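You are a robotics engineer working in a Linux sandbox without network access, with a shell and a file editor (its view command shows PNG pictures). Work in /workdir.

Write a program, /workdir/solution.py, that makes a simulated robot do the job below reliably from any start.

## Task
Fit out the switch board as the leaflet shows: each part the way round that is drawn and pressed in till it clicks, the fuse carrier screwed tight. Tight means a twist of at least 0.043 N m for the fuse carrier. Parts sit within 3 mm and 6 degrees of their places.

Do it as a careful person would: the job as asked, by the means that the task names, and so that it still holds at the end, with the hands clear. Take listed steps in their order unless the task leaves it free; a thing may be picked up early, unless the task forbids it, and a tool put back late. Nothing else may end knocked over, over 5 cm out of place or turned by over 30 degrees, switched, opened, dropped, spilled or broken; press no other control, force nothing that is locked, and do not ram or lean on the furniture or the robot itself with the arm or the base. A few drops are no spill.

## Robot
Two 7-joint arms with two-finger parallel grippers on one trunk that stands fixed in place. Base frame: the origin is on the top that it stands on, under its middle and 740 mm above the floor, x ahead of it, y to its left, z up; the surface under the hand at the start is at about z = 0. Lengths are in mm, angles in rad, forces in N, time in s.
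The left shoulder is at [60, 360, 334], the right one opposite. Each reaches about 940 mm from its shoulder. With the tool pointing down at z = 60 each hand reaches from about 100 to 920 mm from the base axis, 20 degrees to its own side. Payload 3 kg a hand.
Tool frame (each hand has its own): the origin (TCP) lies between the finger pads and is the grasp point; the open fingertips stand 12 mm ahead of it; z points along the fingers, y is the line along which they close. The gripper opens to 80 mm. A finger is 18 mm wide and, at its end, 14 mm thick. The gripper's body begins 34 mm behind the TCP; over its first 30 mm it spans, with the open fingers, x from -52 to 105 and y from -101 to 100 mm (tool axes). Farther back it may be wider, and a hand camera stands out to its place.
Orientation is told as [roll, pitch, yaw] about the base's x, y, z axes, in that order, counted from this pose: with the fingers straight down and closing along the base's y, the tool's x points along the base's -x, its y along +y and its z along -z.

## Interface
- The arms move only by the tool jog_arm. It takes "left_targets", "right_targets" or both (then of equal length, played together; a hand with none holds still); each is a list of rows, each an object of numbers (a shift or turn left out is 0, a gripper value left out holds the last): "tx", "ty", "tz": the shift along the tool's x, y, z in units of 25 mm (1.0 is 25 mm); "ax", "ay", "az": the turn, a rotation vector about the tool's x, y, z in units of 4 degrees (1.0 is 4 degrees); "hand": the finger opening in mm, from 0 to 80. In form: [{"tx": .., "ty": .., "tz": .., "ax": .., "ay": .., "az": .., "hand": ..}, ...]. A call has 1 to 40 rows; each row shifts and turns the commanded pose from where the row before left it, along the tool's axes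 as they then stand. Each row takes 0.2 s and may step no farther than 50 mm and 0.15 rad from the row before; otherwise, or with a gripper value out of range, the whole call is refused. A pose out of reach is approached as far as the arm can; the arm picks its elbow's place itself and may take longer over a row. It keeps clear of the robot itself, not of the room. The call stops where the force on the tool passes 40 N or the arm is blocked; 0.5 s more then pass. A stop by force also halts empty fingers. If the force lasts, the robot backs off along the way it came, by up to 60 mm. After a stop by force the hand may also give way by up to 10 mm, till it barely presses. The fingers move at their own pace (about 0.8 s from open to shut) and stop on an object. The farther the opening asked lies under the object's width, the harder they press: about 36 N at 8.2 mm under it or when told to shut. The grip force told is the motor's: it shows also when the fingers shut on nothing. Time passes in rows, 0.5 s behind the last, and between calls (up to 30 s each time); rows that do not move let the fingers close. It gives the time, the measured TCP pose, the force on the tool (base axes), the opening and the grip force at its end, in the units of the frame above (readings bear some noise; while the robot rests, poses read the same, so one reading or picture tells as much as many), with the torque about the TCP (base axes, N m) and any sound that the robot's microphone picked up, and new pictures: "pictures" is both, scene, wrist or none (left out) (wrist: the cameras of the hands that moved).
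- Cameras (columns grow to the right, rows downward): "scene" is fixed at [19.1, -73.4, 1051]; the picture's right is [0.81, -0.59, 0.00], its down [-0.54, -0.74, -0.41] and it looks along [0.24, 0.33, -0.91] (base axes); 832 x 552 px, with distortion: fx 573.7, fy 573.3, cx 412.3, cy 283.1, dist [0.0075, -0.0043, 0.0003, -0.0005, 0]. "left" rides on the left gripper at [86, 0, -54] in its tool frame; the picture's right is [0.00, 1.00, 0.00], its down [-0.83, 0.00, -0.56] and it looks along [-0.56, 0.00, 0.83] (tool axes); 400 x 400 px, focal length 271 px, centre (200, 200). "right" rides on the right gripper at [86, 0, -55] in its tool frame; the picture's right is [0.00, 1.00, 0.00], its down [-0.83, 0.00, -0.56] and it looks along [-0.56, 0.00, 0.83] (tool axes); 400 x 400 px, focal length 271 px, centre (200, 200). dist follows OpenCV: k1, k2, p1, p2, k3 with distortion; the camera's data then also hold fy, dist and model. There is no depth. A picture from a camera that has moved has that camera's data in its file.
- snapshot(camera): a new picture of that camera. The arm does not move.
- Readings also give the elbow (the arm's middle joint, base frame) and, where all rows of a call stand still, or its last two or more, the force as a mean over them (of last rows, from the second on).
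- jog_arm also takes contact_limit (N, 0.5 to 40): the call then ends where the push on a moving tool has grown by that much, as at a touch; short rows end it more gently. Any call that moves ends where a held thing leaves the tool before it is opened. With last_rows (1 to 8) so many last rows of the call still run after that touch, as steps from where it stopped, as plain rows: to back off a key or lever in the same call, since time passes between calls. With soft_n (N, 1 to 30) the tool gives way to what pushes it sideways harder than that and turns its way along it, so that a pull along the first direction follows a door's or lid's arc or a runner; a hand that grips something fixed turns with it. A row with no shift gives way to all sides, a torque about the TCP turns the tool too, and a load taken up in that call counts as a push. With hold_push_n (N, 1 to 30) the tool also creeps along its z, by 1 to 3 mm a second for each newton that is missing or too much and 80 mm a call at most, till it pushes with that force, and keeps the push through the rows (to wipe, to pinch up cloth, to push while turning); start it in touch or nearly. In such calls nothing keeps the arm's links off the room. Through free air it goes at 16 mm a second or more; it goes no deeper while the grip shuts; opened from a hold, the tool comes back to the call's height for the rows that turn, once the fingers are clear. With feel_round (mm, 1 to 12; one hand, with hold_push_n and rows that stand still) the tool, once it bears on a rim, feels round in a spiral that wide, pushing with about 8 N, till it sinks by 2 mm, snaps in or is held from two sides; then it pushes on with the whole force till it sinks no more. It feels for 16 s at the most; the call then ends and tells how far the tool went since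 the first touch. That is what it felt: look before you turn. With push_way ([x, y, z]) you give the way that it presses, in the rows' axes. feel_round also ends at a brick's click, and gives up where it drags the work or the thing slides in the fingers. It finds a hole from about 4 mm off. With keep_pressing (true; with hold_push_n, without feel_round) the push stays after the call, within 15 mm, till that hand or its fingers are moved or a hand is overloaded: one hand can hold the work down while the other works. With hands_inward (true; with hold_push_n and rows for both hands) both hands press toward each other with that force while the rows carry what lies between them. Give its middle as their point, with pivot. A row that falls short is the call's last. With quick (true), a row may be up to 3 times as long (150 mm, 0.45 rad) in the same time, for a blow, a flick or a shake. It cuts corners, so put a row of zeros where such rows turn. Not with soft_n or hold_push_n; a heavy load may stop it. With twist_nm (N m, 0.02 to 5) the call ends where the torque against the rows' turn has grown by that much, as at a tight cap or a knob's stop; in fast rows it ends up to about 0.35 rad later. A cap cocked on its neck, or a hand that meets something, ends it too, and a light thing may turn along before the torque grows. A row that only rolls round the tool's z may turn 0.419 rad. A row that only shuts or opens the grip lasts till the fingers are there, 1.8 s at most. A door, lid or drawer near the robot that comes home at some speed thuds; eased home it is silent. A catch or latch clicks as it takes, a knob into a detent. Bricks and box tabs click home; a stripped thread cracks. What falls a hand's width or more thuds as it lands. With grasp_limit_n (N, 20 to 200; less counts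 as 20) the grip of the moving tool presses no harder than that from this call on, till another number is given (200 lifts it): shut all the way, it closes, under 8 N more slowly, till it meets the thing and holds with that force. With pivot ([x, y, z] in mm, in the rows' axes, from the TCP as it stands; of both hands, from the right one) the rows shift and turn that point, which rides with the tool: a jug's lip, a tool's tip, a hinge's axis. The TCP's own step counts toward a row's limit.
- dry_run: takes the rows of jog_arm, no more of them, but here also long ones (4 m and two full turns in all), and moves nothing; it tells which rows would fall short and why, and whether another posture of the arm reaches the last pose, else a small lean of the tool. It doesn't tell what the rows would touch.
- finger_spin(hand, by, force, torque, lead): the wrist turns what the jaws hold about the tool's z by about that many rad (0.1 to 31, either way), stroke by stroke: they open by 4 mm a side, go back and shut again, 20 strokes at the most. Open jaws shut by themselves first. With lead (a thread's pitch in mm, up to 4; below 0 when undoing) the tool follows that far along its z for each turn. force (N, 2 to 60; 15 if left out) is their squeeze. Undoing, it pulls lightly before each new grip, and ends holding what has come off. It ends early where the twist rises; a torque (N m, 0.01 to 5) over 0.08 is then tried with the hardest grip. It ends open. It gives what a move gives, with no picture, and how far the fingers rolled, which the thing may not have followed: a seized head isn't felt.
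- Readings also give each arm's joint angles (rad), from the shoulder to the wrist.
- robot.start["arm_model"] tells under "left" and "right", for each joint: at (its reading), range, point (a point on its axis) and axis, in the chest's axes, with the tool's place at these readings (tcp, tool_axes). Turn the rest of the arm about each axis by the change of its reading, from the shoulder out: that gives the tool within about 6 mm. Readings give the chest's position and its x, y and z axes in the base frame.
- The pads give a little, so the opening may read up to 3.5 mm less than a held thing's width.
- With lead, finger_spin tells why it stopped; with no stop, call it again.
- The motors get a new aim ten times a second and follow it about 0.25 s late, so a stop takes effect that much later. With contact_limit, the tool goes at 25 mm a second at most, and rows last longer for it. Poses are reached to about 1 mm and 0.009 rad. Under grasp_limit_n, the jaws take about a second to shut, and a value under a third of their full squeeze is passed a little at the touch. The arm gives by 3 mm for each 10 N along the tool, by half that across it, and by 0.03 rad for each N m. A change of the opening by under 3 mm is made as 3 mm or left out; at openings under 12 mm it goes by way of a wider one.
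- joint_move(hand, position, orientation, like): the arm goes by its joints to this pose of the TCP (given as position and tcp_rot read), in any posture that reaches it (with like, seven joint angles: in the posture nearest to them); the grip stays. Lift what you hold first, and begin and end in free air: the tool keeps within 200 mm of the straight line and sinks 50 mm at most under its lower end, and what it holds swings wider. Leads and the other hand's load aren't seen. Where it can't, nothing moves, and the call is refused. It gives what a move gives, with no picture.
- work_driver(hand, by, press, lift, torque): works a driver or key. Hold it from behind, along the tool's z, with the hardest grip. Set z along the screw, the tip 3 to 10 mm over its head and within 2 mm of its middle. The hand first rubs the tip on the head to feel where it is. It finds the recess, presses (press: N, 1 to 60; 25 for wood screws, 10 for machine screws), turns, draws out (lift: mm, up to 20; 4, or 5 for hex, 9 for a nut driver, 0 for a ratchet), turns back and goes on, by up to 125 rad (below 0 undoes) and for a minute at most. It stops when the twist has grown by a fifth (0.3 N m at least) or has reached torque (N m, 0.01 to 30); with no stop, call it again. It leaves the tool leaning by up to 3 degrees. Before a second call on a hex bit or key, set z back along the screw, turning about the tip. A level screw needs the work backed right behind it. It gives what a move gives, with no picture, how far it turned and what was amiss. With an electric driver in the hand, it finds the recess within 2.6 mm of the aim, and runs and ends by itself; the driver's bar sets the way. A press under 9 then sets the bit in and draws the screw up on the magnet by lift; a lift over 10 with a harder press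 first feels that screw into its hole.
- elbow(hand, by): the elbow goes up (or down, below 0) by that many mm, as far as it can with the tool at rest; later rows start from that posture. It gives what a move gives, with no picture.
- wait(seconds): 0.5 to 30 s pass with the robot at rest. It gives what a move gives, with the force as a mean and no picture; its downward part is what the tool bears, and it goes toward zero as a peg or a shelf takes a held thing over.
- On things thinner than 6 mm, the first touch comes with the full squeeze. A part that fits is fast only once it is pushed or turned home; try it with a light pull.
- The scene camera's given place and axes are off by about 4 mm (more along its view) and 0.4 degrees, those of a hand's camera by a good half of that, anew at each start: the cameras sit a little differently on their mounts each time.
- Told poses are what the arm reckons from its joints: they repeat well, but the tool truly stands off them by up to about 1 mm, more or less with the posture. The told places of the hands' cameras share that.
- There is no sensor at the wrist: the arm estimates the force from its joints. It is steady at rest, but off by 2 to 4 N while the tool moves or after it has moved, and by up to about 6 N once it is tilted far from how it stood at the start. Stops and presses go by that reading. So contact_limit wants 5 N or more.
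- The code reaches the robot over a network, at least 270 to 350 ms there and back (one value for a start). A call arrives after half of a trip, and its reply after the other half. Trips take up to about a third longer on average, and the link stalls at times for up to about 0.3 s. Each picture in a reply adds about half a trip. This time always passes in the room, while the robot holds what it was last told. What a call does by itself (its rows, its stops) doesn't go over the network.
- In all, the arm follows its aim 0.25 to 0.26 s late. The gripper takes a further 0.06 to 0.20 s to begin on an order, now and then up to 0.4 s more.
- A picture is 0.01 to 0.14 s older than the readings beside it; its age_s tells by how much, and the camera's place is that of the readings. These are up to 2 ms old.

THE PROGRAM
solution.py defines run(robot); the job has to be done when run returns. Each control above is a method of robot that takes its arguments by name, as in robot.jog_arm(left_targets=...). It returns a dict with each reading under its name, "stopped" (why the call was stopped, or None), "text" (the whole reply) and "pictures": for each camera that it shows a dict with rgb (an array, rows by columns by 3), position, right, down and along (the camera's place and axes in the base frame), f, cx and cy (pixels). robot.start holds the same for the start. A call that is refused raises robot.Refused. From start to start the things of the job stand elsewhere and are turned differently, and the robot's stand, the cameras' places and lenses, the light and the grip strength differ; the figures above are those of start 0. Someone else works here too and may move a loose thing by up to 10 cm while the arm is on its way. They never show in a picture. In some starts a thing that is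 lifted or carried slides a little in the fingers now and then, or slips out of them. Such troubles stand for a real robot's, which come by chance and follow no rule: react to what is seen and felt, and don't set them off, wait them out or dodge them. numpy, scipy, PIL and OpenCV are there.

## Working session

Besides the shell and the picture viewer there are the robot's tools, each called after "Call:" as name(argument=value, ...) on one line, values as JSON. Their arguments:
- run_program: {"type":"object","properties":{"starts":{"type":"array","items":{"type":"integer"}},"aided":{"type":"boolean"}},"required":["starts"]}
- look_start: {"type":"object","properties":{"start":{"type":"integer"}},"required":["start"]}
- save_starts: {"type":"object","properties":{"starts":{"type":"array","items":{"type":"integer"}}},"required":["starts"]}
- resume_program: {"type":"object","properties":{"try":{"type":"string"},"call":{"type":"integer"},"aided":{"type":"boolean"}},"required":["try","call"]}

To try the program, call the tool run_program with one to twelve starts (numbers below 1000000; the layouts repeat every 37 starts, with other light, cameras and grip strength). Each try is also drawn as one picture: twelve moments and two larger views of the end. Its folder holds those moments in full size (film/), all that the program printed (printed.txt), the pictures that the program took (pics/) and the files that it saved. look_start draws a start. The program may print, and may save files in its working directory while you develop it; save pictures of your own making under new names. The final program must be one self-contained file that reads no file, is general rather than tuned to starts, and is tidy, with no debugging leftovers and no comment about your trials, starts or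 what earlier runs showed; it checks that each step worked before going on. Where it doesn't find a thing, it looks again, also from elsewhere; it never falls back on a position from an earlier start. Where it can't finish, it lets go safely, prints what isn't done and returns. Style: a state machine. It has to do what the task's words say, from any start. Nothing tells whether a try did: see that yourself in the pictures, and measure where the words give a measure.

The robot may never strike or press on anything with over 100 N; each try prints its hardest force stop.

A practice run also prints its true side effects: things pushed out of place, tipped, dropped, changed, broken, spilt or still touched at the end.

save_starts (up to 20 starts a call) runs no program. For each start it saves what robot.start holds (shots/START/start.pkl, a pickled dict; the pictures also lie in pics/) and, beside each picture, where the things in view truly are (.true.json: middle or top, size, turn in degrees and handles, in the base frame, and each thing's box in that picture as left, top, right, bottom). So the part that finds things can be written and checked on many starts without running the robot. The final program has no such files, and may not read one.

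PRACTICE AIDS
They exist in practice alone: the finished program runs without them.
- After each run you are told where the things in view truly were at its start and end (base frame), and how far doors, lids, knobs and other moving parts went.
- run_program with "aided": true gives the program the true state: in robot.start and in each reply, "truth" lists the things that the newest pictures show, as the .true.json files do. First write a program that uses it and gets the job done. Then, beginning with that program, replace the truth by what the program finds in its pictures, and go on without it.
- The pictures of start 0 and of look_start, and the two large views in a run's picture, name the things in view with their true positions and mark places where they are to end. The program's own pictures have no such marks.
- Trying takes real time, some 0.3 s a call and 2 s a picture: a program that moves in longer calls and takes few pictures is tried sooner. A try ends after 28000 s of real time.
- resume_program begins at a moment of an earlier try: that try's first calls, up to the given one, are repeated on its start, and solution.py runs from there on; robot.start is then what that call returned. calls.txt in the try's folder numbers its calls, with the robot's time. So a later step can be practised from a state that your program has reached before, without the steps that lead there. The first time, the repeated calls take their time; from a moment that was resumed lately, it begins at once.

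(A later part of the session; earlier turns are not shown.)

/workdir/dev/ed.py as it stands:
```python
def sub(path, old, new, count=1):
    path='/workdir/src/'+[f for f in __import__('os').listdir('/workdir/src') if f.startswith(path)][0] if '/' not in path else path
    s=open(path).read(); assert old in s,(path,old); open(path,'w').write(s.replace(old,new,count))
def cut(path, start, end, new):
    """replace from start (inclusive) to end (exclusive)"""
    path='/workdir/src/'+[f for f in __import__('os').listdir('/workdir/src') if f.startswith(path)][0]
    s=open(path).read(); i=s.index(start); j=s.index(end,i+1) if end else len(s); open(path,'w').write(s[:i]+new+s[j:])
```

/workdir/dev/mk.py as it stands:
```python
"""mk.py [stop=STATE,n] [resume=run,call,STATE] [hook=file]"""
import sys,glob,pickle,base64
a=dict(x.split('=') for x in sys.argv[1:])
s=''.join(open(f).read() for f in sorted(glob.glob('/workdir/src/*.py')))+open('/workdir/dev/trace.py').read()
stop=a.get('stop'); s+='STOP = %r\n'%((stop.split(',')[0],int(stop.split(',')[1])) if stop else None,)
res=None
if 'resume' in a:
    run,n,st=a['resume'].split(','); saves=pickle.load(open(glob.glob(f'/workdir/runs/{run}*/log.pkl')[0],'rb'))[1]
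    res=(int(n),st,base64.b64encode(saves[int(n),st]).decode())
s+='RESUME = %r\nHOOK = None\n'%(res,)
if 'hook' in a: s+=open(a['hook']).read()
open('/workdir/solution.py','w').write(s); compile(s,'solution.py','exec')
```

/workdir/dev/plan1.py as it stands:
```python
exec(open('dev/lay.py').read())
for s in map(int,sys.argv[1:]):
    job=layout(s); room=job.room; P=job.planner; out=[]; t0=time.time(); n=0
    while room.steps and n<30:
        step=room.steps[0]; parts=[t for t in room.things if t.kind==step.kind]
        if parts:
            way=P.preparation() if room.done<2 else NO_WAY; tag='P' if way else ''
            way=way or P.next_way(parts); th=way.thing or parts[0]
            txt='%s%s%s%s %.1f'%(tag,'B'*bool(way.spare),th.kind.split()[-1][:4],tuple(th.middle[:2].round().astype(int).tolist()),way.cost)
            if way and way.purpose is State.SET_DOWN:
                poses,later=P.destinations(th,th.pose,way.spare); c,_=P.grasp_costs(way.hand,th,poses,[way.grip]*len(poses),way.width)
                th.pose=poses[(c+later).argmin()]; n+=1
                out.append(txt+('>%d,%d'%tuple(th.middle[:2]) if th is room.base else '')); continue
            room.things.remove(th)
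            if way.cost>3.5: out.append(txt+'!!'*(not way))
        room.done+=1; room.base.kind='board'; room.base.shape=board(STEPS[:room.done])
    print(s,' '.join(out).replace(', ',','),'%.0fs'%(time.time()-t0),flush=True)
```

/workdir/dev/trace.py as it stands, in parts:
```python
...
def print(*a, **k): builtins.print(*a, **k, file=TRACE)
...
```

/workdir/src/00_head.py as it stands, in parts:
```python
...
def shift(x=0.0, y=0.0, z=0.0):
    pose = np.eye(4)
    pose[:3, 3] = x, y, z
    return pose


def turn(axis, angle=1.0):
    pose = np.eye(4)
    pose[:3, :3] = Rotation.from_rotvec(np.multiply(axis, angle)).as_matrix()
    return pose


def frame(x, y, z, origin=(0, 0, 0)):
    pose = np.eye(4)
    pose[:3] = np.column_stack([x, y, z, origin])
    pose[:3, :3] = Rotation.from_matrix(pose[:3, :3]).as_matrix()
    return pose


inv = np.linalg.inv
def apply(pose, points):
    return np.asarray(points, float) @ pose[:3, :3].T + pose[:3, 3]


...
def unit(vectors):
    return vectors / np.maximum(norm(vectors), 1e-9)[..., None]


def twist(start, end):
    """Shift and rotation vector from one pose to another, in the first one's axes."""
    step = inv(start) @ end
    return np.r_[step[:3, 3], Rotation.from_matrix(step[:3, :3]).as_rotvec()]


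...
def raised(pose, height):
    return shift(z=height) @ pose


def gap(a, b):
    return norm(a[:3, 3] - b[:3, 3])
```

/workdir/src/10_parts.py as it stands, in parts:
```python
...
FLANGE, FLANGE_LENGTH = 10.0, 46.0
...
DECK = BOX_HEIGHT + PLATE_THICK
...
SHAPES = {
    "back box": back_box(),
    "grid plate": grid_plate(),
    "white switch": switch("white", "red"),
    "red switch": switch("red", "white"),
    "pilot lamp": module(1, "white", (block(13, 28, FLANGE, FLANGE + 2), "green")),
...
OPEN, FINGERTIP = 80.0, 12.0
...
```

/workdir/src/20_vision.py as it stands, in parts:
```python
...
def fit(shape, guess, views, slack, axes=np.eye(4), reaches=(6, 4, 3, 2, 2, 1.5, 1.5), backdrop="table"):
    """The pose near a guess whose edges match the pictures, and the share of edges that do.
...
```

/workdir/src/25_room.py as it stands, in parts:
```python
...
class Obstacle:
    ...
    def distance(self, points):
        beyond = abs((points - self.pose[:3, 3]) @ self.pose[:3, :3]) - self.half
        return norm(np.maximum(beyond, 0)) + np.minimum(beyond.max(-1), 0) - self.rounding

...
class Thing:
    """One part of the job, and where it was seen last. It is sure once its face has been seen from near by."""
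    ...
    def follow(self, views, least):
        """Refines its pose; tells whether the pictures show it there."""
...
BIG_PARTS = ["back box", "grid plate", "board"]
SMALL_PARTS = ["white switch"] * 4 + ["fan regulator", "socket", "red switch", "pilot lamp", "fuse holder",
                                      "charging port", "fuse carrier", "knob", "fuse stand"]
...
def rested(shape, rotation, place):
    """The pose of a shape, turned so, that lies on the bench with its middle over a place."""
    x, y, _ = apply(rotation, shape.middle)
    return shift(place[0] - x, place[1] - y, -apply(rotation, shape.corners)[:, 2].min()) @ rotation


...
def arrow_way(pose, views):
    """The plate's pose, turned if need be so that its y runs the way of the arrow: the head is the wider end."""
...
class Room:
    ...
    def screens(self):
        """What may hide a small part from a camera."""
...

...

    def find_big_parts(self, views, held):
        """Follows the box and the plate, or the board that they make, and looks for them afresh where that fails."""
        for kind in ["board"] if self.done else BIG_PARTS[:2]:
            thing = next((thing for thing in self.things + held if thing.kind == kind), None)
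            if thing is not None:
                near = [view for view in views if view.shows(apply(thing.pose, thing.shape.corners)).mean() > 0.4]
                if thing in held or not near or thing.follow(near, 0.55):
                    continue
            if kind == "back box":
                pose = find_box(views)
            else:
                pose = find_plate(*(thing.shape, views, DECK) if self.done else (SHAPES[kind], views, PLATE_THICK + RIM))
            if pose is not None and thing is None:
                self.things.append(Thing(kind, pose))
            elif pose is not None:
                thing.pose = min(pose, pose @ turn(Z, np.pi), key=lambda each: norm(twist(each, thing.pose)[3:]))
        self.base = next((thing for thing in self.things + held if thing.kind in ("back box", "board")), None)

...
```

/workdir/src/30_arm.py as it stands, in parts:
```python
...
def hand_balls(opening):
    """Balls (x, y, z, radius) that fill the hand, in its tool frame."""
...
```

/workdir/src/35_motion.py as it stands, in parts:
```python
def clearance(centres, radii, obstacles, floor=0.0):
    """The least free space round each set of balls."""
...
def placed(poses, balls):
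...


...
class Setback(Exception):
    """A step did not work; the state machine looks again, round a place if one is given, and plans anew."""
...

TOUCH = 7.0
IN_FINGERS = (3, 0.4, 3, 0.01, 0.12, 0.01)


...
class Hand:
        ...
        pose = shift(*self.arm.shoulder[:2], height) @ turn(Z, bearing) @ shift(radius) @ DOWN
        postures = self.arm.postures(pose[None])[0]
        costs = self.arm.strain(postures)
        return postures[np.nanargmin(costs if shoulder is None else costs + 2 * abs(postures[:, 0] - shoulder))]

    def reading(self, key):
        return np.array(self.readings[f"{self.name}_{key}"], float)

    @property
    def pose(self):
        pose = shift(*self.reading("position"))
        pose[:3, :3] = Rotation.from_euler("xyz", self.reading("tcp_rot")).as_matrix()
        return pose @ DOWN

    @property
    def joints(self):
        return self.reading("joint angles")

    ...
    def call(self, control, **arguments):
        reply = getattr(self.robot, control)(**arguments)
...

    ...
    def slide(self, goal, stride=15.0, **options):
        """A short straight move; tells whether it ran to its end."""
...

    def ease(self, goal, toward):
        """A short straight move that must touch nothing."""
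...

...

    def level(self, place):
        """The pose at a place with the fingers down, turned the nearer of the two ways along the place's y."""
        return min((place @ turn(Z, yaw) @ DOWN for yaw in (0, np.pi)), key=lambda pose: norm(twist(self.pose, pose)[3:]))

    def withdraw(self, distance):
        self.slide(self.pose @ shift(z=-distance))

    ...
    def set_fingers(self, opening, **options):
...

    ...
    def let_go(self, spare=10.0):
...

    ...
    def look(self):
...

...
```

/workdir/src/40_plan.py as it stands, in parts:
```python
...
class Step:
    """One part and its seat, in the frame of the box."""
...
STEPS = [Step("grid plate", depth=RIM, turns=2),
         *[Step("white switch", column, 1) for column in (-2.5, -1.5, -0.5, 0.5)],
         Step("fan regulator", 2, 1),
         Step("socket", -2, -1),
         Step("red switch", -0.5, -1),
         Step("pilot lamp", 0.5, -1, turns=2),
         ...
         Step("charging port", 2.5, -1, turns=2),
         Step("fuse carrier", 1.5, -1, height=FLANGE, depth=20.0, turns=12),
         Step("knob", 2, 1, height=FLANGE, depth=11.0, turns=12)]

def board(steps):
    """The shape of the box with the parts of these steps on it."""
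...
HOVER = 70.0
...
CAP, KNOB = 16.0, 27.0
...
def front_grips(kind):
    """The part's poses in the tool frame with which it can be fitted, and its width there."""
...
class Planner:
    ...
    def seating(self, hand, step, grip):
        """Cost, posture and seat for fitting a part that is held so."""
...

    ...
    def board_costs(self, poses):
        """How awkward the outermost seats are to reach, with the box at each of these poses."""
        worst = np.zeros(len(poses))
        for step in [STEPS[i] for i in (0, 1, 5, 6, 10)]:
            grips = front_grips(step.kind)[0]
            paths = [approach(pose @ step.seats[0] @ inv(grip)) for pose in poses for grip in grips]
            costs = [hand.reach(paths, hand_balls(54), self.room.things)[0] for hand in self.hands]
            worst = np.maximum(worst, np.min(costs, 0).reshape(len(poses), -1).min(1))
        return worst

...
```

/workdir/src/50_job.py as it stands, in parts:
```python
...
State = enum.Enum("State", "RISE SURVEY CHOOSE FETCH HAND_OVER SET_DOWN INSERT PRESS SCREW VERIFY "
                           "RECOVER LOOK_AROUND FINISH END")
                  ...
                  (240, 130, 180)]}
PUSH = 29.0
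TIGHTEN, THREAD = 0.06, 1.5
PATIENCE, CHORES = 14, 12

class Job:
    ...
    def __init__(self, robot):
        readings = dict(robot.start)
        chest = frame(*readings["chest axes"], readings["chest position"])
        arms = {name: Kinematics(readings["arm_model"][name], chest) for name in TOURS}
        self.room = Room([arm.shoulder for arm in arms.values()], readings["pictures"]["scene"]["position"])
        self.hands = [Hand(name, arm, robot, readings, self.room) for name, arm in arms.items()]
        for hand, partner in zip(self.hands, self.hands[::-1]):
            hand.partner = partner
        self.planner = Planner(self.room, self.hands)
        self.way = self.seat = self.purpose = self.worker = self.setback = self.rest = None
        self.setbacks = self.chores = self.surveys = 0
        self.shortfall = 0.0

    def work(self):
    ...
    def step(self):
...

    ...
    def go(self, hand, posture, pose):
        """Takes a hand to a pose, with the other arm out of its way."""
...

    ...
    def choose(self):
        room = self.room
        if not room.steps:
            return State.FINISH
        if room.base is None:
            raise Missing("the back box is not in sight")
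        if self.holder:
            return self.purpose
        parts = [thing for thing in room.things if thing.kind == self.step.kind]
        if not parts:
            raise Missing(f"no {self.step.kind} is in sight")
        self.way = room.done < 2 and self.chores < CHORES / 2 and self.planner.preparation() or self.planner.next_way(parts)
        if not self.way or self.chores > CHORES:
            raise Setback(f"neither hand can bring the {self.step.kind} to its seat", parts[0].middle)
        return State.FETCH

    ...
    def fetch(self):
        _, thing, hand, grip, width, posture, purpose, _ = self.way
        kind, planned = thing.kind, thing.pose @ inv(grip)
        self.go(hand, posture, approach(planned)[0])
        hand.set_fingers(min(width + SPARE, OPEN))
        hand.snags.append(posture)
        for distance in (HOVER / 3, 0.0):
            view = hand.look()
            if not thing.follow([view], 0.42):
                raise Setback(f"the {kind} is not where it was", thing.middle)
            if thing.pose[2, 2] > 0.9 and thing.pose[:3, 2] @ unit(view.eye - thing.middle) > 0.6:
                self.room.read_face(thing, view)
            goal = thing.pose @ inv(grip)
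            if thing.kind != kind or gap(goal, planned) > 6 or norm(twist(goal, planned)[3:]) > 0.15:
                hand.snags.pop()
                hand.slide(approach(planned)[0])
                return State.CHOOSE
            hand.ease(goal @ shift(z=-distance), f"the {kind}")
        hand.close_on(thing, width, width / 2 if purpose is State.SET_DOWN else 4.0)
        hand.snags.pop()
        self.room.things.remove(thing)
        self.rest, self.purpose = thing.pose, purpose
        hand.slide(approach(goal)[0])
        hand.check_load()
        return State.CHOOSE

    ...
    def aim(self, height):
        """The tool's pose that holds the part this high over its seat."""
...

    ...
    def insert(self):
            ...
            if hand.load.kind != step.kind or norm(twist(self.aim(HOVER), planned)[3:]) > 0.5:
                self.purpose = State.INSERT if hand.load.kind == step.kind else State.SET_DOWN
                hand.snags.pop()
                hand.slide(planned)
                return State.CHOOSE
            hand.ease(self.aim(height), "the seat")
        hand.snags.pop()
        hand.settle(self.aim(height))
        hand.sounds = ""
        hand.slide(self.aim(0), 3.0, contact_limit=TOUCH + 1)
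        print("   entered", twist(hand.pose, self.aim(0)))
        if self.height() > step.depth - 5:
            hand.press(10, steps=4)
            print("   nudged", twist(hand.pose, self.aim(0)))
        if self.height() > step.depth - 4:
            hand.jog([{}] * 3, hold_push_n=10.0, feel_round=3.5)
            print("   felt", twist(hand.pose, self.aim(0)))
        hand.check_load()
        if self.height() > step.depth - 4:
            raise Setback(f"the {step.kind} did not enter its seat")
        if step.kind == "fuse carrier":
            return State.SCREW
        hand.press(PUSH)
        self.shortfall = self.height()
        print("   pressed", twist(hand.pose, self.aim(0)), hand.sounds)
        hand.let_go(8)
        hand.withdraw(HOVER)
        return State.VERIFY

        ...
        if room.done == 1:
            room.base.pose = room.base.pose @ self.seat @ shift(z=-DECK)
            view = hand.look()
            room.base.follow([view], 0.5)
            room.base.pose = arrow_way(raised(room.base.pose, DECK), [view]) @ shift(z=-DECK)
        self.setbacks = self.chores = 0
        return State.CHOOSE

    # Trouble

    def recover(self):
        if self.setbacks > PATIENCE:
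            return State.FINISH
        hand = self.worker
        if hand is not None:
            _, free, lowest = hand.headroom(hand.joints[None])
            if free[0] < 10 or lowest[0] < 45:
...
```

```bash
cd /workdir
cat > /tmp/e1.py <<'EOF'
exec(open('dev/ed.py').read())
sub('40','Step("fuse carrier", 1.5, -1, height=FLANGE, depth=20.0, turns=12)','Step("fuse carrier", 1.5, -1, height=FLANGE + 1.5, depth=21.5, turns=12)')
sub('40','Step("knob", 2, 1, height=FLANGE, depth=11.0, turns=12)','Step("knob", 2, 1, height=FLANGE + 1, depth=10.0, turns=12)')
sub('40','''        """How awkward the outermost seats are to reach, with the box at each of these poses."""
        worst = np.zeros(len(poses))
''','''        """How awkward the outermost seats are to reach and the carrier to turn, with the box at each of these poses."""
        balls, spin = hand_balls(CAP + 8), np.array(STEPS[-2].seats) @ inv(front_grips("fuse carrier")[0][0])
        free = clearance(placed(np.array(poses)[:, None] @ spin, balls), balls[:, 3], self.room.leaflets).min(1)
        worst = np.where(free > 8, 0.0, 9.0)
''')
cut('35','    def level(self, place):','    def withdraw(','''    def upright(self, point):
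        """The pose at a point with the fingers straight down, turned as they are now."""
        closing = unit(self.pose[:3, 1] * (1, 1, 0))
        return frame(np.cross(closing, -Z), closing, -Z, point)

''')
sub('35','''    @property
    def snapped(self):''','''    def spin(self, angle):
        """Screws what lies between the fingers; tells how far it went and whether the twist rose to its measure."""
        reply = self.call("finger_spin", hand=self.name, by=angle, force=15.0, torque=TWIST,
                          lead=float(np.sign(angle)) * LEAD)
        return abs(reply["fingers rolled"]), "twist" in str(reply["stopped"])

    @property
    def snapped(self):''')
sub('35','TOUCH = 7.0\n','TOUCH = 7.0\nTWIST, LEAD = 0.06, 1.0\n')
sub('50','TIGHTEN, THREAD = 0.06, 1.5\n','')
sub('50','''        self.shortfall = 0.0
''','''        self.put_in = self.caught = False
        self.pushes, self.turned = 0, 0.0
''')
sub('50','''        if self.holder:
            return self.purpose
''','''        if self.holder:
            return self.purpose
        if self.put_in:
            return State.VERIFY
''')
cut('50','''        if step.kind == "fuse carrier":
            return State.SCREW''','    # Trouble','''        if step.kind != "fuse carrier":
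            hand.press(PUSH)
            print("   pressed", twist(hand.pose, self.aim(0)), hand.sounds)
        hand.let_go(8)
        self.put_in, self.caught, self.pushes, self.turned = True, hand.snapped, 0, 0.0
        if step.kind == "fuse carrier":
            return State.SCREW
        hand.withdraw(HOVER)
        return State.VERIFY

    def press(self):
        """Pushes a part home with the fingertips."""
        hand, kind = self.worker, self.step.kind
        top = SHAPES[kind].bulk[:, 2].max() if kind in SMALL_PARTS else 0.0
        aside = -12.0 if "switch" in kind else 0.0
        goal = hand.upright(apply(self.room.base.pose @ self.seat, (0, aside, top + FINGERTIP)))
        hand.set_fingers(14 if kind == "fan regulator" else 0)
        hand.ease(raised(goal, self.step.depth + 4), f"the {kind}")
        hand.slide(raised(goal, -3), 3.0, contact_limit=TOUCH)
        hand.press(PUSH + 3)
        print("   pressed again", hand.pose[2, 3] - goal[2, 3], hand.sounds)
        self.pushes += 1
        self.caught = hand.snapped or self.pushes > 2 and hand.pose[2, 3] < goal[2, 3] + 1
        hand.withdraw(HOVER)
        return State.VERIFY

    def screw(self):
        """Turns the carrier down its thread till it meets the twist twice running."""
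        hand = self.worker
        hand.set_fingers(CAP + 9)
        hand.ease(hand.upright(apply(self.room.base.pose @ self.seat, (0, 0, 18))), "the fuse carrier")
        rises = 0
        for _ in range(5):
            angle, risen = hand.spin(7.0)
            print("   spun", angle, risen, hand.pose[2, 3])
            self.turned, rises = self.turned + angle, rises + 1 if risen else 0
            if rises == 2:
                break
        self.caught = rises == 2 and self.turned > np.pi
        if rises and not self.caught:
            hand.spin(-self.turned - 1)
            self.turned = 0.0
        hand.set_fingers(CAP + 12)
        hand.withdraw(HOVER)
        return State.VERIFY

    def hover(self):
        """Brings an empty hand over the seat, unless one is there."""
        above = raised(self.room.base.pose @ self.seat, HOVER)
        if gap(self.worker.pose @ shift(z=FINGERTIP), above) > 30:
            options = [(hand, grip, *self.planner.seating(hand, self.step, grip))
                       for hand in self.hands for grip in front_grips(self.step.kind)[0]]
            hand, grip, cost, posture, seat = min(options, key=lambda option: option[2])
            if not np.isfinite(cost):
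                raise Setback(f"neither hand reaches the {self.step.kind} in its seat")
            self.go(hand, posture, raised(self.room.base.pose @ seat, HOVER) @ inv(grip))
        return self.worker

    def verify(self):
        """A part is fitted once it has clicked or is tight, and a picture shows it in its seat."""
        room, kind, hand = self.room, self.step.kind, self.hover()
        self.caught |= hand.snapped
        view, shape = hand.look(), board(STEPS[:room.done + 1])
        if kind != "grid plate" and not room.base.follow([view], 0.45):
            raise Setback("the board is not where it was", room.base.middle)
        seat = room.base.pose @ self.seat
        pose, support = max((fit(SHAPES[kind], raised(seat, height), [view], IN_SEAT, seat, backdrop=None)
                             for height in (0, 4, 8)), key=lambda result: result[1])
        print("   seen", support, twist(seat, pose), self.caught)
        if support < (0.2 if self.caught else 0.4):
            self.put_in = False
            raise Setback(f"the {kind} is not in its seat", seat[:3, 3])
        if not self.caught:
            self.setbacks += 1
            return State.FINISH if self.setbacks > PATIENCE else State.SCREW if kind == "fuse carrier" else State.PRESS
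        if kind == "grid plate":
            room.base.pose = arrow_way(pose, [view]) @ shift(z=-DECK)
        room.done, room.base.kind, room.base.shape = room.done + 1, "board", shape
        self.put_in, self.setbacks, self.chores = False, 0, 0
        return State.CHOOSE

''')
sub('50','PUSH = 29.0\n','PUSH = 29.0\nIN_SEAT = (1, 1, 2, 0.01, 0.01, 0.01)\n')
EOF
python3 /tmp/e1.py; grep -n "refuted" src/*.py; python3 dev/plan1.py 0 1 2 3 4 5 6 7 8 9 10 11 12 2>&1 | cut -c1-200
```

```text
src/25_room.py:257:        self.things, self.clutter, self.refuted = [], [], []
src/25_room.py:315:        """Those findings that match well enough, lie in nothing else and were not refuted by a closer look."""
src/25_room.py:320:                    and all(norm(middle - place) > 12 for place in self.refuted)):
0 Pcarr(233,427) 4.8 plat(419,453) 4.5 regu(458,170) 1.7 swit(108,-40) 3.1 lamp(94,231) 3.6 15s
1 sock(339,51) 2.0 swit(480,-49) 1.5 port(112,27) 2.6 carr(219,250) 2.1 14s
2 swit(175,232) 2.7 swit(77,59) 3.1 regu(491,65) 2.0 sock(421,-59) 1.4 swit(269,-15) 2.6 carr(255,285) 2.0 15s
3 swit(209,83) 1.8 regu(411,-42) 1.9 swit(307,-36) 2.1 port(501,215) 2.2 carr(280,253) 2.3 knob(192,341) 2.6 15s
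4 Pswit(179,281) 3.7 PBbox(345,261) 1.3>510,-240 swit(405,-112) 1.5 hold(179,343) 3.4 knob(169,473) 3.3 24s
5 Pbox(357,441) 1.4>310,-90 swit(152,77) 1.9 sock(571,83) 1.6 swit(198,297) 3.2 port(206,363) 2.6 knob(204,463) 3.3 17s
6 Pbox(413,530) 1.4>310,20 regu(202,272) 2.0 swit(261,420) 2.5 lamp(246,197) 1.9 port(199,496) 3.9 knob(274,555) 2.4 17s
7 swit(217,-75) 2.5 swit(85,92) 3.4 swit(164,-272) 3.4 sock(443,57) 3.1 swit(101,-12) 3.7 carr(305,223) 2.1 knob(168,59) 3.5 22s
8 sock(494,156) 1.8 swit(129,-34) 2.8 hold(284,-41) 2.7 11s
9 Pbox(415,456) 2.0>490,-110 swit(541,91) 1.5 swit(232,373) 2.5 swit(187,432) 4.0 port(113,234) 2.9 16s
10 swit(363,-30) 1.5 swit(262,57) 1.6 swit(489,-21) 4.6 carr(200,254) 2.0 15s
11 Pswit(117,-29) 3.4 Pcarr(85,37) 5.1 regu(474,-287) 1.7 swit(455,84) 2.2 hold(67,-189) 2.6 knob(65,208) 2.9 19s
12 swit(245,-56) 1.5 swit(183,94) 3.6 lamp(126,-12) 2.2 port(112,154) 2.1 carr(474,154) 4.3 15s
```

```bash
cd /workdir && cat > /tmp/e1.py <<'EOF'
exec(open('dev/ed.py').read())
cut('50','''        hand.let_go(8)
        self.put_in,''','    def press(self):','''        part = hand.let_go(8)
        self.put_in, self.pushes, self.turned = True, 0, 0.0
        if step.kind == "fuse carrier":
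            return State.SCREW
        if step.kind == "grid plate":
            base.kind, base.shape, self.seat = "board", board([step]), step.seats[0]
            base.pose = rested(base.shape, turn(Z, np.arctan2(part.pose[1, 0], part.pose[0, 0])), part.middle)
        hand.withdraw(HOVER)
        self.caught = hand.snapped
        return State.VERIFY

''')
sub('50','''        hand.slide(raised(goal, -3), 3.0, contact_limit=TOUCH)
''','''        hand.sounds = ""
        hand.slide(raised(goal, -3), 3.0, contact_limit=TOUCH)
''')
sub('50','''        self.pushes += 1
        self.caught = hand.snapped or self.pushes > 2 and hand.pose[2, 3] < goal[2, 3] + 1
        hand.withdraw(HOVER)
''','''        self.pushes, flush = self.pushes + 1, hand.pose[2, 3] < goal[2, 3] + 1
        hand.withdraw(HOVER)
        self.caught = hand.snapped or flush and self.pushes > 2
''')
sub('50','''        self.caught |= hand.snapped
        view, shape = hand.look(), board(STEPS[:room.done + 1])
        if kind != "grid plate" and not room.base.follow([view], 0.45):
''','''        view = hand.look()
        if not room.base.follow([view], 0.45):
''')
sub('50','''            room.base.pose = arrow_way(pose, [view]) @ shift(z=-DECK)
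        room.done, room.base.kind, room.base.shape = room.done + 1, "board", shape
        self.put_in, self.setbacks, self.chores = False, 0, 0
''','''            room.base.pose = arrow_way(seat, [view]) @ shift(z=-DECK)
        room.done += 1
        room.base.shape = board(STEPS[:room.done])
        self.put_in = self.caught = False
        self.setbacks = self.chores = 0
''')
sub('25','''        for kind in ["board"] if self.done else BIG_PARTS[:2]:
''','''        joined = self.base is not None and self.base.kind == "board"
        for kind in ["board"] if joined else BIG_PARTS[:2]:
''')
sub('25','(thing.shape, views, DECK) if self.done else','(thing.shape, views, DECK) if joined else')
sub('25','self.things, self.clutter, self.refuted = [], [], []','self.things, self.clutter = [], []')
cut('25','''        """Those findings that match well enough''','    def find_big_parts','''        """Those findings that match well enough and lie in nothing else."""
        return {kind: (score, quality, pose) for kind, (score, quality, pose) in results.items()
                if quality > 0.3 and all(screen.distance(Thing(kind, pose).middle) + screen.rounding / 4 > 3
                                         for screen in self.screens())}

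''')
EOF
python3 /tmp/e1.py; python3 dev/mk.py
```

```text
(no output)
```

Call:
run_program(starts=[1,5], aided=true)

```text
start 1: the program ran to its end; ended at 1627 s after 823 calls; force stops 0; side effects: none; picture: runs/025_start1/film.png
truly, at the start (base frame, mm): wooden back box middle [412.0, 217.0, 25.0], turned -176.0 degrees; grid plate middle [418.0, 426.0, 8.0], turned 10.0 degrees; white switch middle [258.0, 83.0, 11.0], turned -169.0 degrees; white switch middle [302.0, -121.0, 11.0], turned -42.0 degrees; white switch middle [382.0, -99.0, 11.0], turned -52.0 degrees; white switch middle [512.0, -142.0, 11.0], turned -65.0 degrees; fan regulator middle [491.0, 53.0, 22.0], turned -25.0 degrees; socket module middle [339.0, 51.0, 16.0], turned 179.0 degrees; red switch middle [480.0, -49.0, 11.0], turned 13.0 degrees; pilot lamp middle [416.0, 34.0, 11.0], turned -29.0 degrees; fuse holder middle [225.0, 164.0, 11.0], turned 148.0 degrees; charging port middle [112.0, 27.0, 11.0], turned 116.0 degrees; fuse carrier middle [219.0, 250.0, 8.0], turned -103.0 degrees; regulator knob middle [236.0, 14.0, 8.0], turned -20.0 degrees; drive middle [382.0, 595.0, 58.0], turned -180.0 degrees; leaflet middle [642.0, 130.0, 133.0], turned -90.0 degrees
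truly, at the end (base frame, mm): wooden back box middle [410.0, 216.0, 25.0], turned -176.0 degrees; grid plate middle [410.0, 216.0, 50.0], turned 4.0 degrees; white switch middle [419.0, 254.0, 55.0], turned 5.0 degrees; white switch middle [372.0, 251.0, 54.0], turned 5.0 degrees; white switch middle [349.0, 249.0, 55.0], turned 4.0 degrees; white switch middle [396.0, 253.0, 55.0], turned 5.0 degrees; fan regulator middle [454.0, 257.0, 58.0], turned 4.0 degrees; socket module middle [366.0, 176.0, 52.0], turned 4.0 degrees; red switch middle [401.0, 179.0, 55.0], turned 5.0 degrees; pilot lamp middle [425.0, 181.0, 54.0], turned 4.0 degrees; fuse holder middle [448.0, 182.0, 52.0], turned 4.0 degrees; charging port middle [472.0, 184.0, 53.0], turned 4.0 degrees; fuse carrier middle [326.0, -61.0, 8.0], turned 82.0 degrees; regulator knob middle [236.0, 14.0, 8.0], turned -20.0 degrees; network card middle [328.0, 694.0, 36.0], turned -180.0 degrees; drive middle [382.0, 595.0, 58.0], turned -180.0 degrees
END #819 1627s fitted 11 cpu 99

start 5: the program ran to its end; ended at 1168 s after 531 calls; force stops 0; side effects: none; picture: runs/025_start5/film.png
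truly, at the start (base frame, mm): wooden back box middle [357.0, 441.0, 25.0], turned -87.0 degrees; grid plate middle [403.0, 686.0, 8.0], turned -72.0 degrees; white switch middle [152.0, 77.0, 11.0], turned 128.0 degrees; white switch middle [458.0, 255.0, 11.0], turned -94.0 degrees; white switch middle [203.0, 209.0, 11.0], turned -50.0 degrees; white switch middle [299.0, 109.0, 11.0], turned -15.0 degrees; fan regulator middle [422.0, 152.0, 22.0], turned 76.0 degrees; socket module middle [571.0, 83.0, 16.0], turned 173.0 degrees; red switch middle [198.0, 297.0, 11.0], turned -93.0 degrees; pilot lamp middle [324.0, 299.0, 11.0], turned -27.0 degrees; fuse holder middle [490.0, 163.0, 11.0], turned -173.0 degrees; charging port middle [206.0, 363.0, 11.0], turned 69.0 degrees; fuse carrier middle [185.0, 584.0, 8.0], turned -34.0 degrees; regulator knob middle [204.0, 463.0, 8.0], turned 143.0 degrees; leaflet middle [638.0, 449.0, 133.0], turned -94.0 degrees; key chart middle [587.0, -210.0, 133.0], turned -90.0 degrees
truly, at the end (base frame, mm): wooden back box middle [440.0, 390.0, 25.0], turned -87.0 degrees; grid plate middle [440.0, 390.0, 50.0], turned 93.0 degrees; white switch middle [430.0, -11.0, 18.0], turned 149.0 degrees; white switch middle [391.0, 69.0, 18.0], turned 150.0 degrees; white switch middle [406.0, 352.0, 55.0], turned 93.0 degrees; white switch middle [407.0, 329.0, 55.0], turned 94.0 degrees; fan regulator middle [422.0, 152.0, 22.0], turned 76.0 degrees; socket module middle [571.0, 83.0, 16.0], turned 173.0 degrees; red switch middle [198.0, 297.0, 11.0], turned -93.0 degrees; pilot lamp middle [324.0, 299.0, 11.0], turned -27.0 degrees; fuse holder middle [490.0, 163.0, 11.0], turned -173.0 degrees; charging port middle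 [206.0, 363.0, 11.0], turned 69.0 degrees; fuse carrier middle [185.0, 584.0, 8.0], turned -34.0 degrees; regulator knob middle [204.0, 463.0, 8.0], turned 143.0 degrees; fuse stand middle [263.0, 685.0, 12.0], turned -90.0 degrees
END #530 1168s fitted 3 cpu 135
```

```bash
cd /workdir; python3 dev/show.py 025
```

```text
== 025_start1
  Ri Su Fe In Ve:plat Fe Ha In Ve:swit Fe Ha In Ve:swit Fe Ha In Ve:swit Fe Ha In
#215  pressed [ 0.15 -0.22 0.84 -0.01 -0. -0. ]
  Ve:swit Pr Ve:swit Fe In Ve:regu Fe Se Fe In Ve:sock Fe
#305 FETCH: the left hand touched something on its way to the red switch
  Re Lo Fe Ha In Ve:swit Fe Ha In Ve:lamp Fe Ha In
#430  pressed [-0.44 0.28 2.31 -0. 0.01 0. ]
  Ve:hold Pr Ve:hold Fe Se Fe Ha In
#499  felt [ 0.28 -0.13 6.86 -0.01 -0.01 -0. ]
#499  pressed [ 0.11 0.02 1.46 -0.01 -0.01 -0. ]
  Ve:port Pr Ve:port Fe
#522  #522 follow fuse carrier False [0.12 0.18] [0. 0. 0.] 0.0 
#522 FETCH: the fuse carrier is not where it was
  Re Lo Fe Se Fe Ha In Sc Ve:carr
#584 VERIFY: the fuse carrier is not in its seat
  Re Lo Fe
#597  #597 follow fuse carrier False [0.46 0.37] [0. 0. 0.] 0.0 
#597 FETCH: the fuse carrier is not where it was
  Re Lo Fe
#612  #612 follow fuse carrier False [0.43 0.38] [0. 0. 0.] 0.0 
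#612 FETCH: the fuse carrier is not where it was
  Re Lo Fe
#627  #627 follow fuse carrier False [ 0.73 -0.15] [0. 0. 0.] 0.0 
#627 FETCH: the fuse carrier is not where it was
  Re Su Fe
#661  #661 follow fuse carrier False [0.52 0.13] [0. 0. 0.] 0.0 
#661 FETCH: the fuse carrier is not where it was
  Re Lo Fe
#677  #677 follow fuse carrier False [ 0.79 -0.18] [0. 0. 0.] 0.0 
#677 FETCH: the fuse carrier is not where it was
  Re Lo Fe
#693  #693 follow fuse carrier False [ 0.58 -0.05] [0. 0. 0.] 0.0 
#693 FETCH: the fuse carrier is not where it was
  Re Lo Fe
#709  #709 follow fuse carrier False [0.43 0.5 ] [0. 0. 0.] 0.0 
#709 FETCH: the fuse carrier is not where it was
  Re Lo Fe
#723  #723 follow fuse carrier False [0.45 0.3 ] [0. 0. 0.] 0.0 
#723 FETCH: the fuse carrier is not where it was
  Re Su Fe Se Fe
#764  #764 follow fuse carrier False [0.24 0.11] [0. 0. 0.] 0.0 
#764 FETCH: the fuse carrier is not where it was
  Re Lo
#774  #774 follow fuse carrier False [0.26 0.1 ] [0. 0. 0.] 0.0 
  Fe
#778  #778 follow fuse carrier False [ 0.65 -0.13] [0. 0. 0.] 0.0 
#778 FETCH: the fuse carrier is not where it was
  Re Lo Fe
#789  #789 follow fuse carrier False [ 0.62 -0.13] [0. 0. 0.] 0.0 
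#789 FETCH: the fuse carrier is not where it was
  Re Lo Fe
#804  #804 follow fuse carrier False [ 0.57 -0.14] [0. 0. 0.] 0.0 
#804 FETCH: the fuse carrier is not where it was
  Re Lo Fe
#816  #816 follow fuse carrier False [ 0.61 -0.16] [0. 0. 0.] 0.0 
#816 FETCH: the fuse carrier is not where it was
  Re Fi
#816 Not done: the fuse carrier is not fitted.
#816 Not done: the knob is not fitted.
#816 END #819 1627s fitted 11 cpu 99
== 025_start5
  Ri Su Fe Se Fe In Ve:plat Fe Ha In Ve:swit Fe Se Fe Ha In Ve:swit Fe Se Fe Ha In Se Fe Se Fe Ha In Se Fe Se Fe Se Fe Se Fe Se Fe Se Fe Se Fe Se Fe Se Fe Se
#372 CHOOSE: neither hand can bring the white switch to its seat
  Re Lo
#380  #380 POSTURE [ 0.1 0.04 0.74 2.55 0.62 0.36 -1.29] [0.358, 0.037, 0.482, 2.55, 0.642, 0.361, -1.318]
#380 CHOOSE: neither hand can bring the white switch to its seat
  Re Lo
#381 CHOOSE: neither hand can bring the white switch to its seat
  Re Lo
#391 CHOOSE: neither hand can bring the white switch to its seat
  Re Lo
#401 CHOOSE: neither hand can bring the white switch to its seat
  Re Su
#435  #435 follow fuse stand False [0.24 0.14] [0. 0. 0.] 0.0 []
#435 CHOOSE: neither hand can bring the white switch to its seat
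  Re Lo
#435 CHOOSE: neither hand can bring the white switch to its seat
  Re Lo
#443 CHOOSE: neither hand can bring the white switch to its seat
  Re Lo
#452 CHOOSE: neither hand can bring the white switch to its seat
  Re Lo
#461 CHOOSE: neither hand can bring the white switch to its seat
  Re Su
#492  #492 POSTURE [-0.41 -1.68 0.99 2.75 1.06 1.88 -1.47] [-0.213, -1.41, 0.942, 2.786, 0.929, 1.623, -1.323]
#492 CHOOSE: neither hand can bring the white switch to its seat
  Re Lo
#493 CHOOSE: neither hand can bring the white switch to its seat
  Re Lo
#503 CHOOSE: neither hand can bring the white switch to its seat
  Re Lo
#518  #518 follow fuse carrier False [ 0.48 -0.05] [0. 0. 0.] 0.0 
#518 CHOOSE: neither hand can bring the white switch to its seat
  Re Lo
#528  #528 follow fuse carrier False [0.29 0.16] [0. 0. 0.] 0.0 []
#528 CHOOSE: neither hand can bring the white switch to its seat
  Re Fi
#528 Not done: the white switch is not fitted.
#528 Not done: the white switch is not fitted.
#528 Not done: the fan regulator is not fitted.
#528 Not done: the socket is not fitted.
#528 Not done: the red switch is not fitted.
#528 Not done: the pilot lamp is not fitted.
#528 Not done: the fuse holder is not fitted.
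#528 Not done: the charging port is not fitted.
#528 Not done: the fuse carrier is not fitted.
#528 Not done: the knob is not fitted.
#528 END #530 1168s fitted 3 cpu 135
```

```bash
cd /workdir && sed -n '/^#5[0-9][0-9] .*FETCH fuse carrier/,/^#64/p' runs/025_start1/trace.txt | cut -c1-230 | head -70; echo; sed -n '1,/^#260/p' runs/025_start5/trace.txt | grep -v 'grip\|follow\|jog_arm\|fits\|entered\|pressed' | cut -c1-200 | head -60;  grep seen runs/025*/trace.txt | cut -c20-
```

```text
#517 942s FETCH fuse carrier
   #522 follow fuse carrier False [0.12 0.18] [0. 0. 0.] 0.0 [('fuse carrier', [6.2, -5.3, 0.3], -103.0, 90)]
FETCH: the fuse carrier is not where it was
#522 954s RECOVER fuse carrier
#522 954s LOOK_AROUND fuse carrier
   things board 410,216; fuse stand 263,385; knob 236,14; fuse carrier 218,249 clutter 9
   way 2.1 fuse carrier [219. 250.   8.] right SET_DOWN tilt 16 w 36.0 cpu 0.9
#528 965s FETCH fuse carrier
   #530 follow fuse carrier True [ 0.76 -0.7 ] [-0.1  -0.41 -0.01] 4.4 [('fuse carrier', [0.7, 0.4, 0.3], -103.0, 90)]
   #532 follow fuse carrier True [ 0.72 -0.37] [ 0.53 -0.04  0.04] 1.8 [('fuse carrier', [0.1, 0.4, 0.2], -103.0, 90)]
#535 982s SET_DOWN fuse carrier
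   #538 grip [0.72] [ 0.47 -0.22 -0.63] [-0.13  0.86 -0.04]
   #540 jog_arm stopped in row 4 (right hand): the force on the tool changed by as much as was asked; the  {} F [-0.5, -0.9, 1.0] w 34.2
   way 0.2 fuse carrier [430.  40.   8.] left HAND_OVER tilt 0 w 16.0 cpu 0.1
#542 995s FETCH fuse carrier
   #547 follow fuse carrier True [ 0.7  -0.54] [-0.9   0.67 -0.07] 0.1 [('fuse carrier', [0.2, 0.3, 0.2], 137.0, 90)]
   #549 follow fuse carrier True [ 0.59 -0.43] [-0.07 -0.28 -0.07] 0.5 [('fuse carrier', [0.3, 0.6, 0.2], 137.0, 90)]
#552 1014s HAND_OVER fuse carrier
   #555 grip [0.79] [-0.75  0.01  0.91] [-0.    0.09 -0.11]
   #565 grip [0.86 0.1 ] [-1.    0.19  0.49] [-0.11  2.41  0.  ]
   fits [0.79 0.73 0.91 0.86 0.1 ]
#565 1037s INSERT fuse carrier
   #569 grip [ 0.79 -0.36] [-0.43  0.06  0.64] [-0.16 -1.14  0.  ]
   #569 follow board True [0.74] [-0.63  0.72  1.3 ] 0.2 [('wooden back box', [-0.2, -0.7, -15.4], -176.0, 0), ('grid plate', [-0.2, -0.7, 9.6], 4.0, 0)]
   #571 grip [ 0.84 -0.12] [-0.08 -0.32 -0.35] [ 0.09  0.84 -0.  ]
   #571 follow board True [0.7] [ 0.16 -0.    0.16] 0.2 [('wooden back box', [-0.3, -0.6, -15.6], -176.0, 0), ('grid plate', [-0.3, -0.6, 9.4], 4.0, 0)]
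   #573 jog_arm stopped in row 5 (right hand): the force on the tool changed by as much as was asked; the  {} F [-0.7, -1.7, 1.4] w 14.6
   entered [-0.28  0.3  16.16  0.    0.    0.  ]
#574 1057s SCREW fuse carrier
   #577 finger_spin the jaws are shut, and hold nothing {'fingers rolled': 0.0, 'strokes': 0} F [-0.6, -2.4, 0.7] w 0.0
   spun 0.0 False 88.6
   #578 finger_spin the jaws are shut, and hold nothing {'fingers rolled': 0.0, 'strokes': 0} F [-0.5, -2.3, 0.8] w 0.0
   spun 0.0 False 88.7
   #579 finger_spin the jaws are shut, and hold nothing {'fingers rolled': 0.0, 'strokes': 0} F [-0.5, -2.4, 0.7] w 0.0
   spun 0.0 False 88.6
   #580 finger_spin the jaws are shut, and hold nothing {'fingers rolled': 0.0, 'strokes': 0} F [-0.5, -2.3, 0.7] w 0.0
   spun 0.0 False 88.6
   #581 finger_spin the jaws are shut, and hold nothing {'fingers rolled': 0.0, 'strokes': 0} F [-0.5, -2.4, 0.6] w 0.0
   spun 0.0 False 88.6
#583 1076s VERIFY fuse carrier
   #584 follow board True [0.75] [0.41 0.46 0.09] 0.1 [('wooden back box', [-0.7, -1.0, -15.7], -176.0, 0), ('grid plate', [-0.7, -1.0, 9.3], 4.0, 0)]
   seen 0.25 [ 0.44 -0.41  5.11  0.    0.   -0.  ] False
VERIFY: the fuse carrier is not in its seat
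#584 1076s RECOVER fuse carrier
#584 1076s LOOK_AROUND fuse carrier
   things board 410,216; fuse stand 263,385; knob 235,15; fuse carrier 452,112 clutter 9
   way 5.4 fuse carrier [452. 113.   8.] left SET_DOWN tilt 24 w 36.0 cpu 1.1
#590 1090s FETCH fuse carrier
   #595 follow fuse carrier True [ 0.72 -0.53] [-0.23 -0.5  -0.03] 0.1 [('fuse carrier', [0.1, -0.2, 0.0], 57.0, 90)]
   #597 follow fuse carrier False [0.46 0.37] [0. 0. 0.] 0.0 [('fuse carrier', [0.1, -0.2, 0.0], 57.0, 90)]
FETCH: the fuse carrier is not where it was
#597 1109s RECOVER fuse carrier
#598 1111s LOOK_AROUND fuse carrier
   things board 410,216; fuse stand 263,385; knob 235,14; fuse carrier 451,112 clutter 9
   way 5.7 fuse carrier [452. 112.   8.] left SET_DOWN tilt 24 w 36.0 cpu 1.2
#606 1129s FETCH fuse carrier
   #610 follow fuse carrier True [ 0.63 -0.58] [-0.39 -0.02 -0.01] 2.3 [('fuse carrier', [0.4, -0.4, 0.1], 57.0, 90)]
   #612 follow fuse carrier False [0.43 0.38] [0. 0. 0.] 0.0 [('fuse carrier', [0.4, -0.4, 0.1], 57.0, 90)]
FETCH: the fuse carrier is not where it was
#612 1146s RECOVER fuse carrier
#613 1149s LOOK_AROUND fuse carrier
   things board 410,216; fuse stand 263,385; knob 235,14; fuse carrier 451,112 clutter 9
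   way 5.9 fuse carrier [452. 112.   8.] left SET_DOWN tilt 33 w 36.0 cpu 1.4
#621 1166s FETCH fuse carrier
   #625 follow fuse carrier True [ 0.71 -0.48] [-0.17  0.08 -0.02] 3.5 [('fuse carrier', [0.5, -0.6, 0.1], 57.0, 90)]
   #627 follow fuse carrier False [ 0.73 -0.15] [0. 0. 0.] 0.0 [('fuse carrier', [0.5, -0.6, 0.1], 57.0, 90)]
FETCH: the fuse carrier is not where it was
#627 1186s RECOVER fuse carrier
#628 1188s SURVEY fuse carrier
   things board 410,216; fuse stand 261,384; knob 235,14; fuse carrier 452,112 clutter 10

#0 0s RISE grid plate
#2 3s SURVEY grid plate
   things back box 356,441; grid plate 402,686; socket 571,83; fan regulator 422,153; fuse stand 261,685; white switch 457,255; fuse holder 490,164; pilot lamp 324,299; white switch 202,208; white swi
   way 3.3 back box [356. 441.  24.] right SET_DOWN tilt 0 w 12.0 cpu 1.2
#27 57s FETCH grid plate
#38 94s SET_DOWN grid plate
   way 1.8 grid plate [402. 687.   7.] left INSERT tilt 0 w 33.6 cpu 3.2
#43 108s FETCH grid plate
#53 131s INSERT grid plate
#65 151s VERIFY grid plate
   seen 0.9367909238249594 [ 0.11 -0.02  0.02  0.    0.   -0.  ] True
   way 1.7 white switch [299. 109.  10.] left HAND_OVER tilt 0 w 40.0 cpu 3.3
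#66 151s FETCH white switch
#75 171s HAND_OVER white switch
#89 198s INSERT white switch
#108 229s VERIFY white switch
   seen 0.765625 [ 0.62 -0.23  0.05 -0.01  0.    0.01] True
   way 1.5 white switch [202. 208.  11.] right SET_DOWN tilt 0 w 48.0 cpu 3.7
#109 229s FETCH white switch
#117 247s SET_DOWN white switch
   way 0.2 white switch [421.  51.  11.] left HAND_OVER tilt 0 w 40.0 cpu 0.1
#123 260s FETCH white switch
#133 278s HAND_OVER white switch
#146 302s INSERT white switch
#163 331s VERIFY white switch
   seen 0.5260416666666666 [ 0.65 -0.13 -0.6  -0.   -0.    0.  ] True
   way 5.8 white switch [151.  77.  12.] right SET_DOWN tilt 0 w 40.0 cpu 2.3
#164 331s FETCH white switch
#171 347s SET_DOWN white switch
   way 4.1 white switch [318. 101.  11.] right HAND_OVER tilt 0 w 40.0 cpu 2.3
#178 361s FETCH white switch
#186 377s HAND_OVER white switch
#198 398s INSERT white switch
#198 398s SET_DOWN white switch
   way 6.1 white switch [457. 256.  11.] left SET_DOWN tilt 16 w 48.0 cpu 2.2
#205 416s FETCH white switch
#213 433s SET_DOWN white switch
   way 4.1 white switch [392.  69.  11.] right HAND_OVER tilt 0 w 40.0 cpu 2.4
#219 445s FETCH white switch
#229 466s HAND_OVER white switch
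#241 488s INSERT white switch
#241 488s SET_DOWN white switch
   way 31.0 white switch [430. -11.  18.] left SET_DOWN tilt 0 w 48.0 cpu 2.1
#248 505s FETCH white switch
#256 520s SET_DOWN white switch
   way 31.0 white switch [429. -10.  18.] left SET_DOWN tilt 0 w 48.0 cpu 2.2
#262 531s FETCH white switch
#270 545s SET_DOWN white switch
   way 31.0 white switch [429. -10.  18.] left SET_DOWN tilt 0 w 48.0 cpu 2.2
#276 556s FETCH white switch
#284 570s SET_DOWN white switch
   way 31.0 white switch [428.  -9.  18.] left SET_DOWN tilt 0 w 48.0 cpu 2.2
#290 582s FETCH white switch
#298 596s SET_DOWN white switch
   way 31.0 white switch [428. -10.  18.] left SET_DOWN tilt 0 w 48.0 cpu 2.3
#304 608s FETCH white switch
#312 622s SET_DOWN white switch
   way 31.0 white switch [429. -10.  18.] left SET_DOWN tilt 0 w 48.0 cpu 2.2
#318 633s FETCH white switch
#326 647s SET_DOWN white switch
ce.txt:   seen 0.9024 [ 0.06 -0.01  0.01  0.    0.   -0.  ] True
ce.txt:   seen 0.7772020725388601 [-0.47  0.21  0.79 -0.   -0.01  0.  ] True
ce.txt:   seen 0.6302083333333334 [-0.01  0.09  0.39  0.   -0.   -0.  ] True
ce.txt:   seen 0.6510416666666666 [-0.22  0.03  1.42  0.   -0.    0.  ] True
ce.txt:   seen 0.5824742268041238 [ 0.45 -0.28  1.01  0.    0.   -0.  ] False
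ce.txt:   seen 0.6321243523316062 [-0.05 -0.46  1.53 -0.    0.    0.  ] True
ce.txt:   seen 0.7484848484848485 [-0.32 -0.05  0.89 -0.   -0.    0.  ] True
ce.txt:   seen 0.6283185840707964 [-0.4  -0.04  0.13 -0.    0.   -0.  ] True
ce.txt:   seen 0.6197916666666666 [ 0.14 -0.13  0.82  0.    0.   -0.  ] True
ce.txt:   seen 0.6648936170212766 [-0.54  0.25  0.43  0.   -0.01 -0.  ] True
ce.txt:   seen 0.6711409395973155 [ 0.12 -0.05  2.06 -0.   -0.    0.  ] False
ce.txt:   seen 0.4797297297297297 [ 0.09 -0.17  0.15  0.    0.    0.  ] True
ce.txt:   seen 0.673469387755102 [-0.57 -0.12  1.9  -0.    0.    0.  ] False
ce.txt:   seen 0.6938775510204082 [-0.22 -0.08  1.58 -0.    0.    0.  ] True
ce.txt:   seen 0.25 [ 0.44 -0.41  5.11  0.    0.   -0.  ] False
ce.txt:   seen 0.9367909238249594 [ 0.11 -0.02  0.02  0.    0.   -0.  ] True
ce.txt:   seen 0.765625 [ 0.62 -0.23  0.05 -0.01  0.    0.01] True
ce.txt:   seen 0.5260416666666666 [ 0.65 -0.13 -0.6  -0.   -0.    0.  ] True
```

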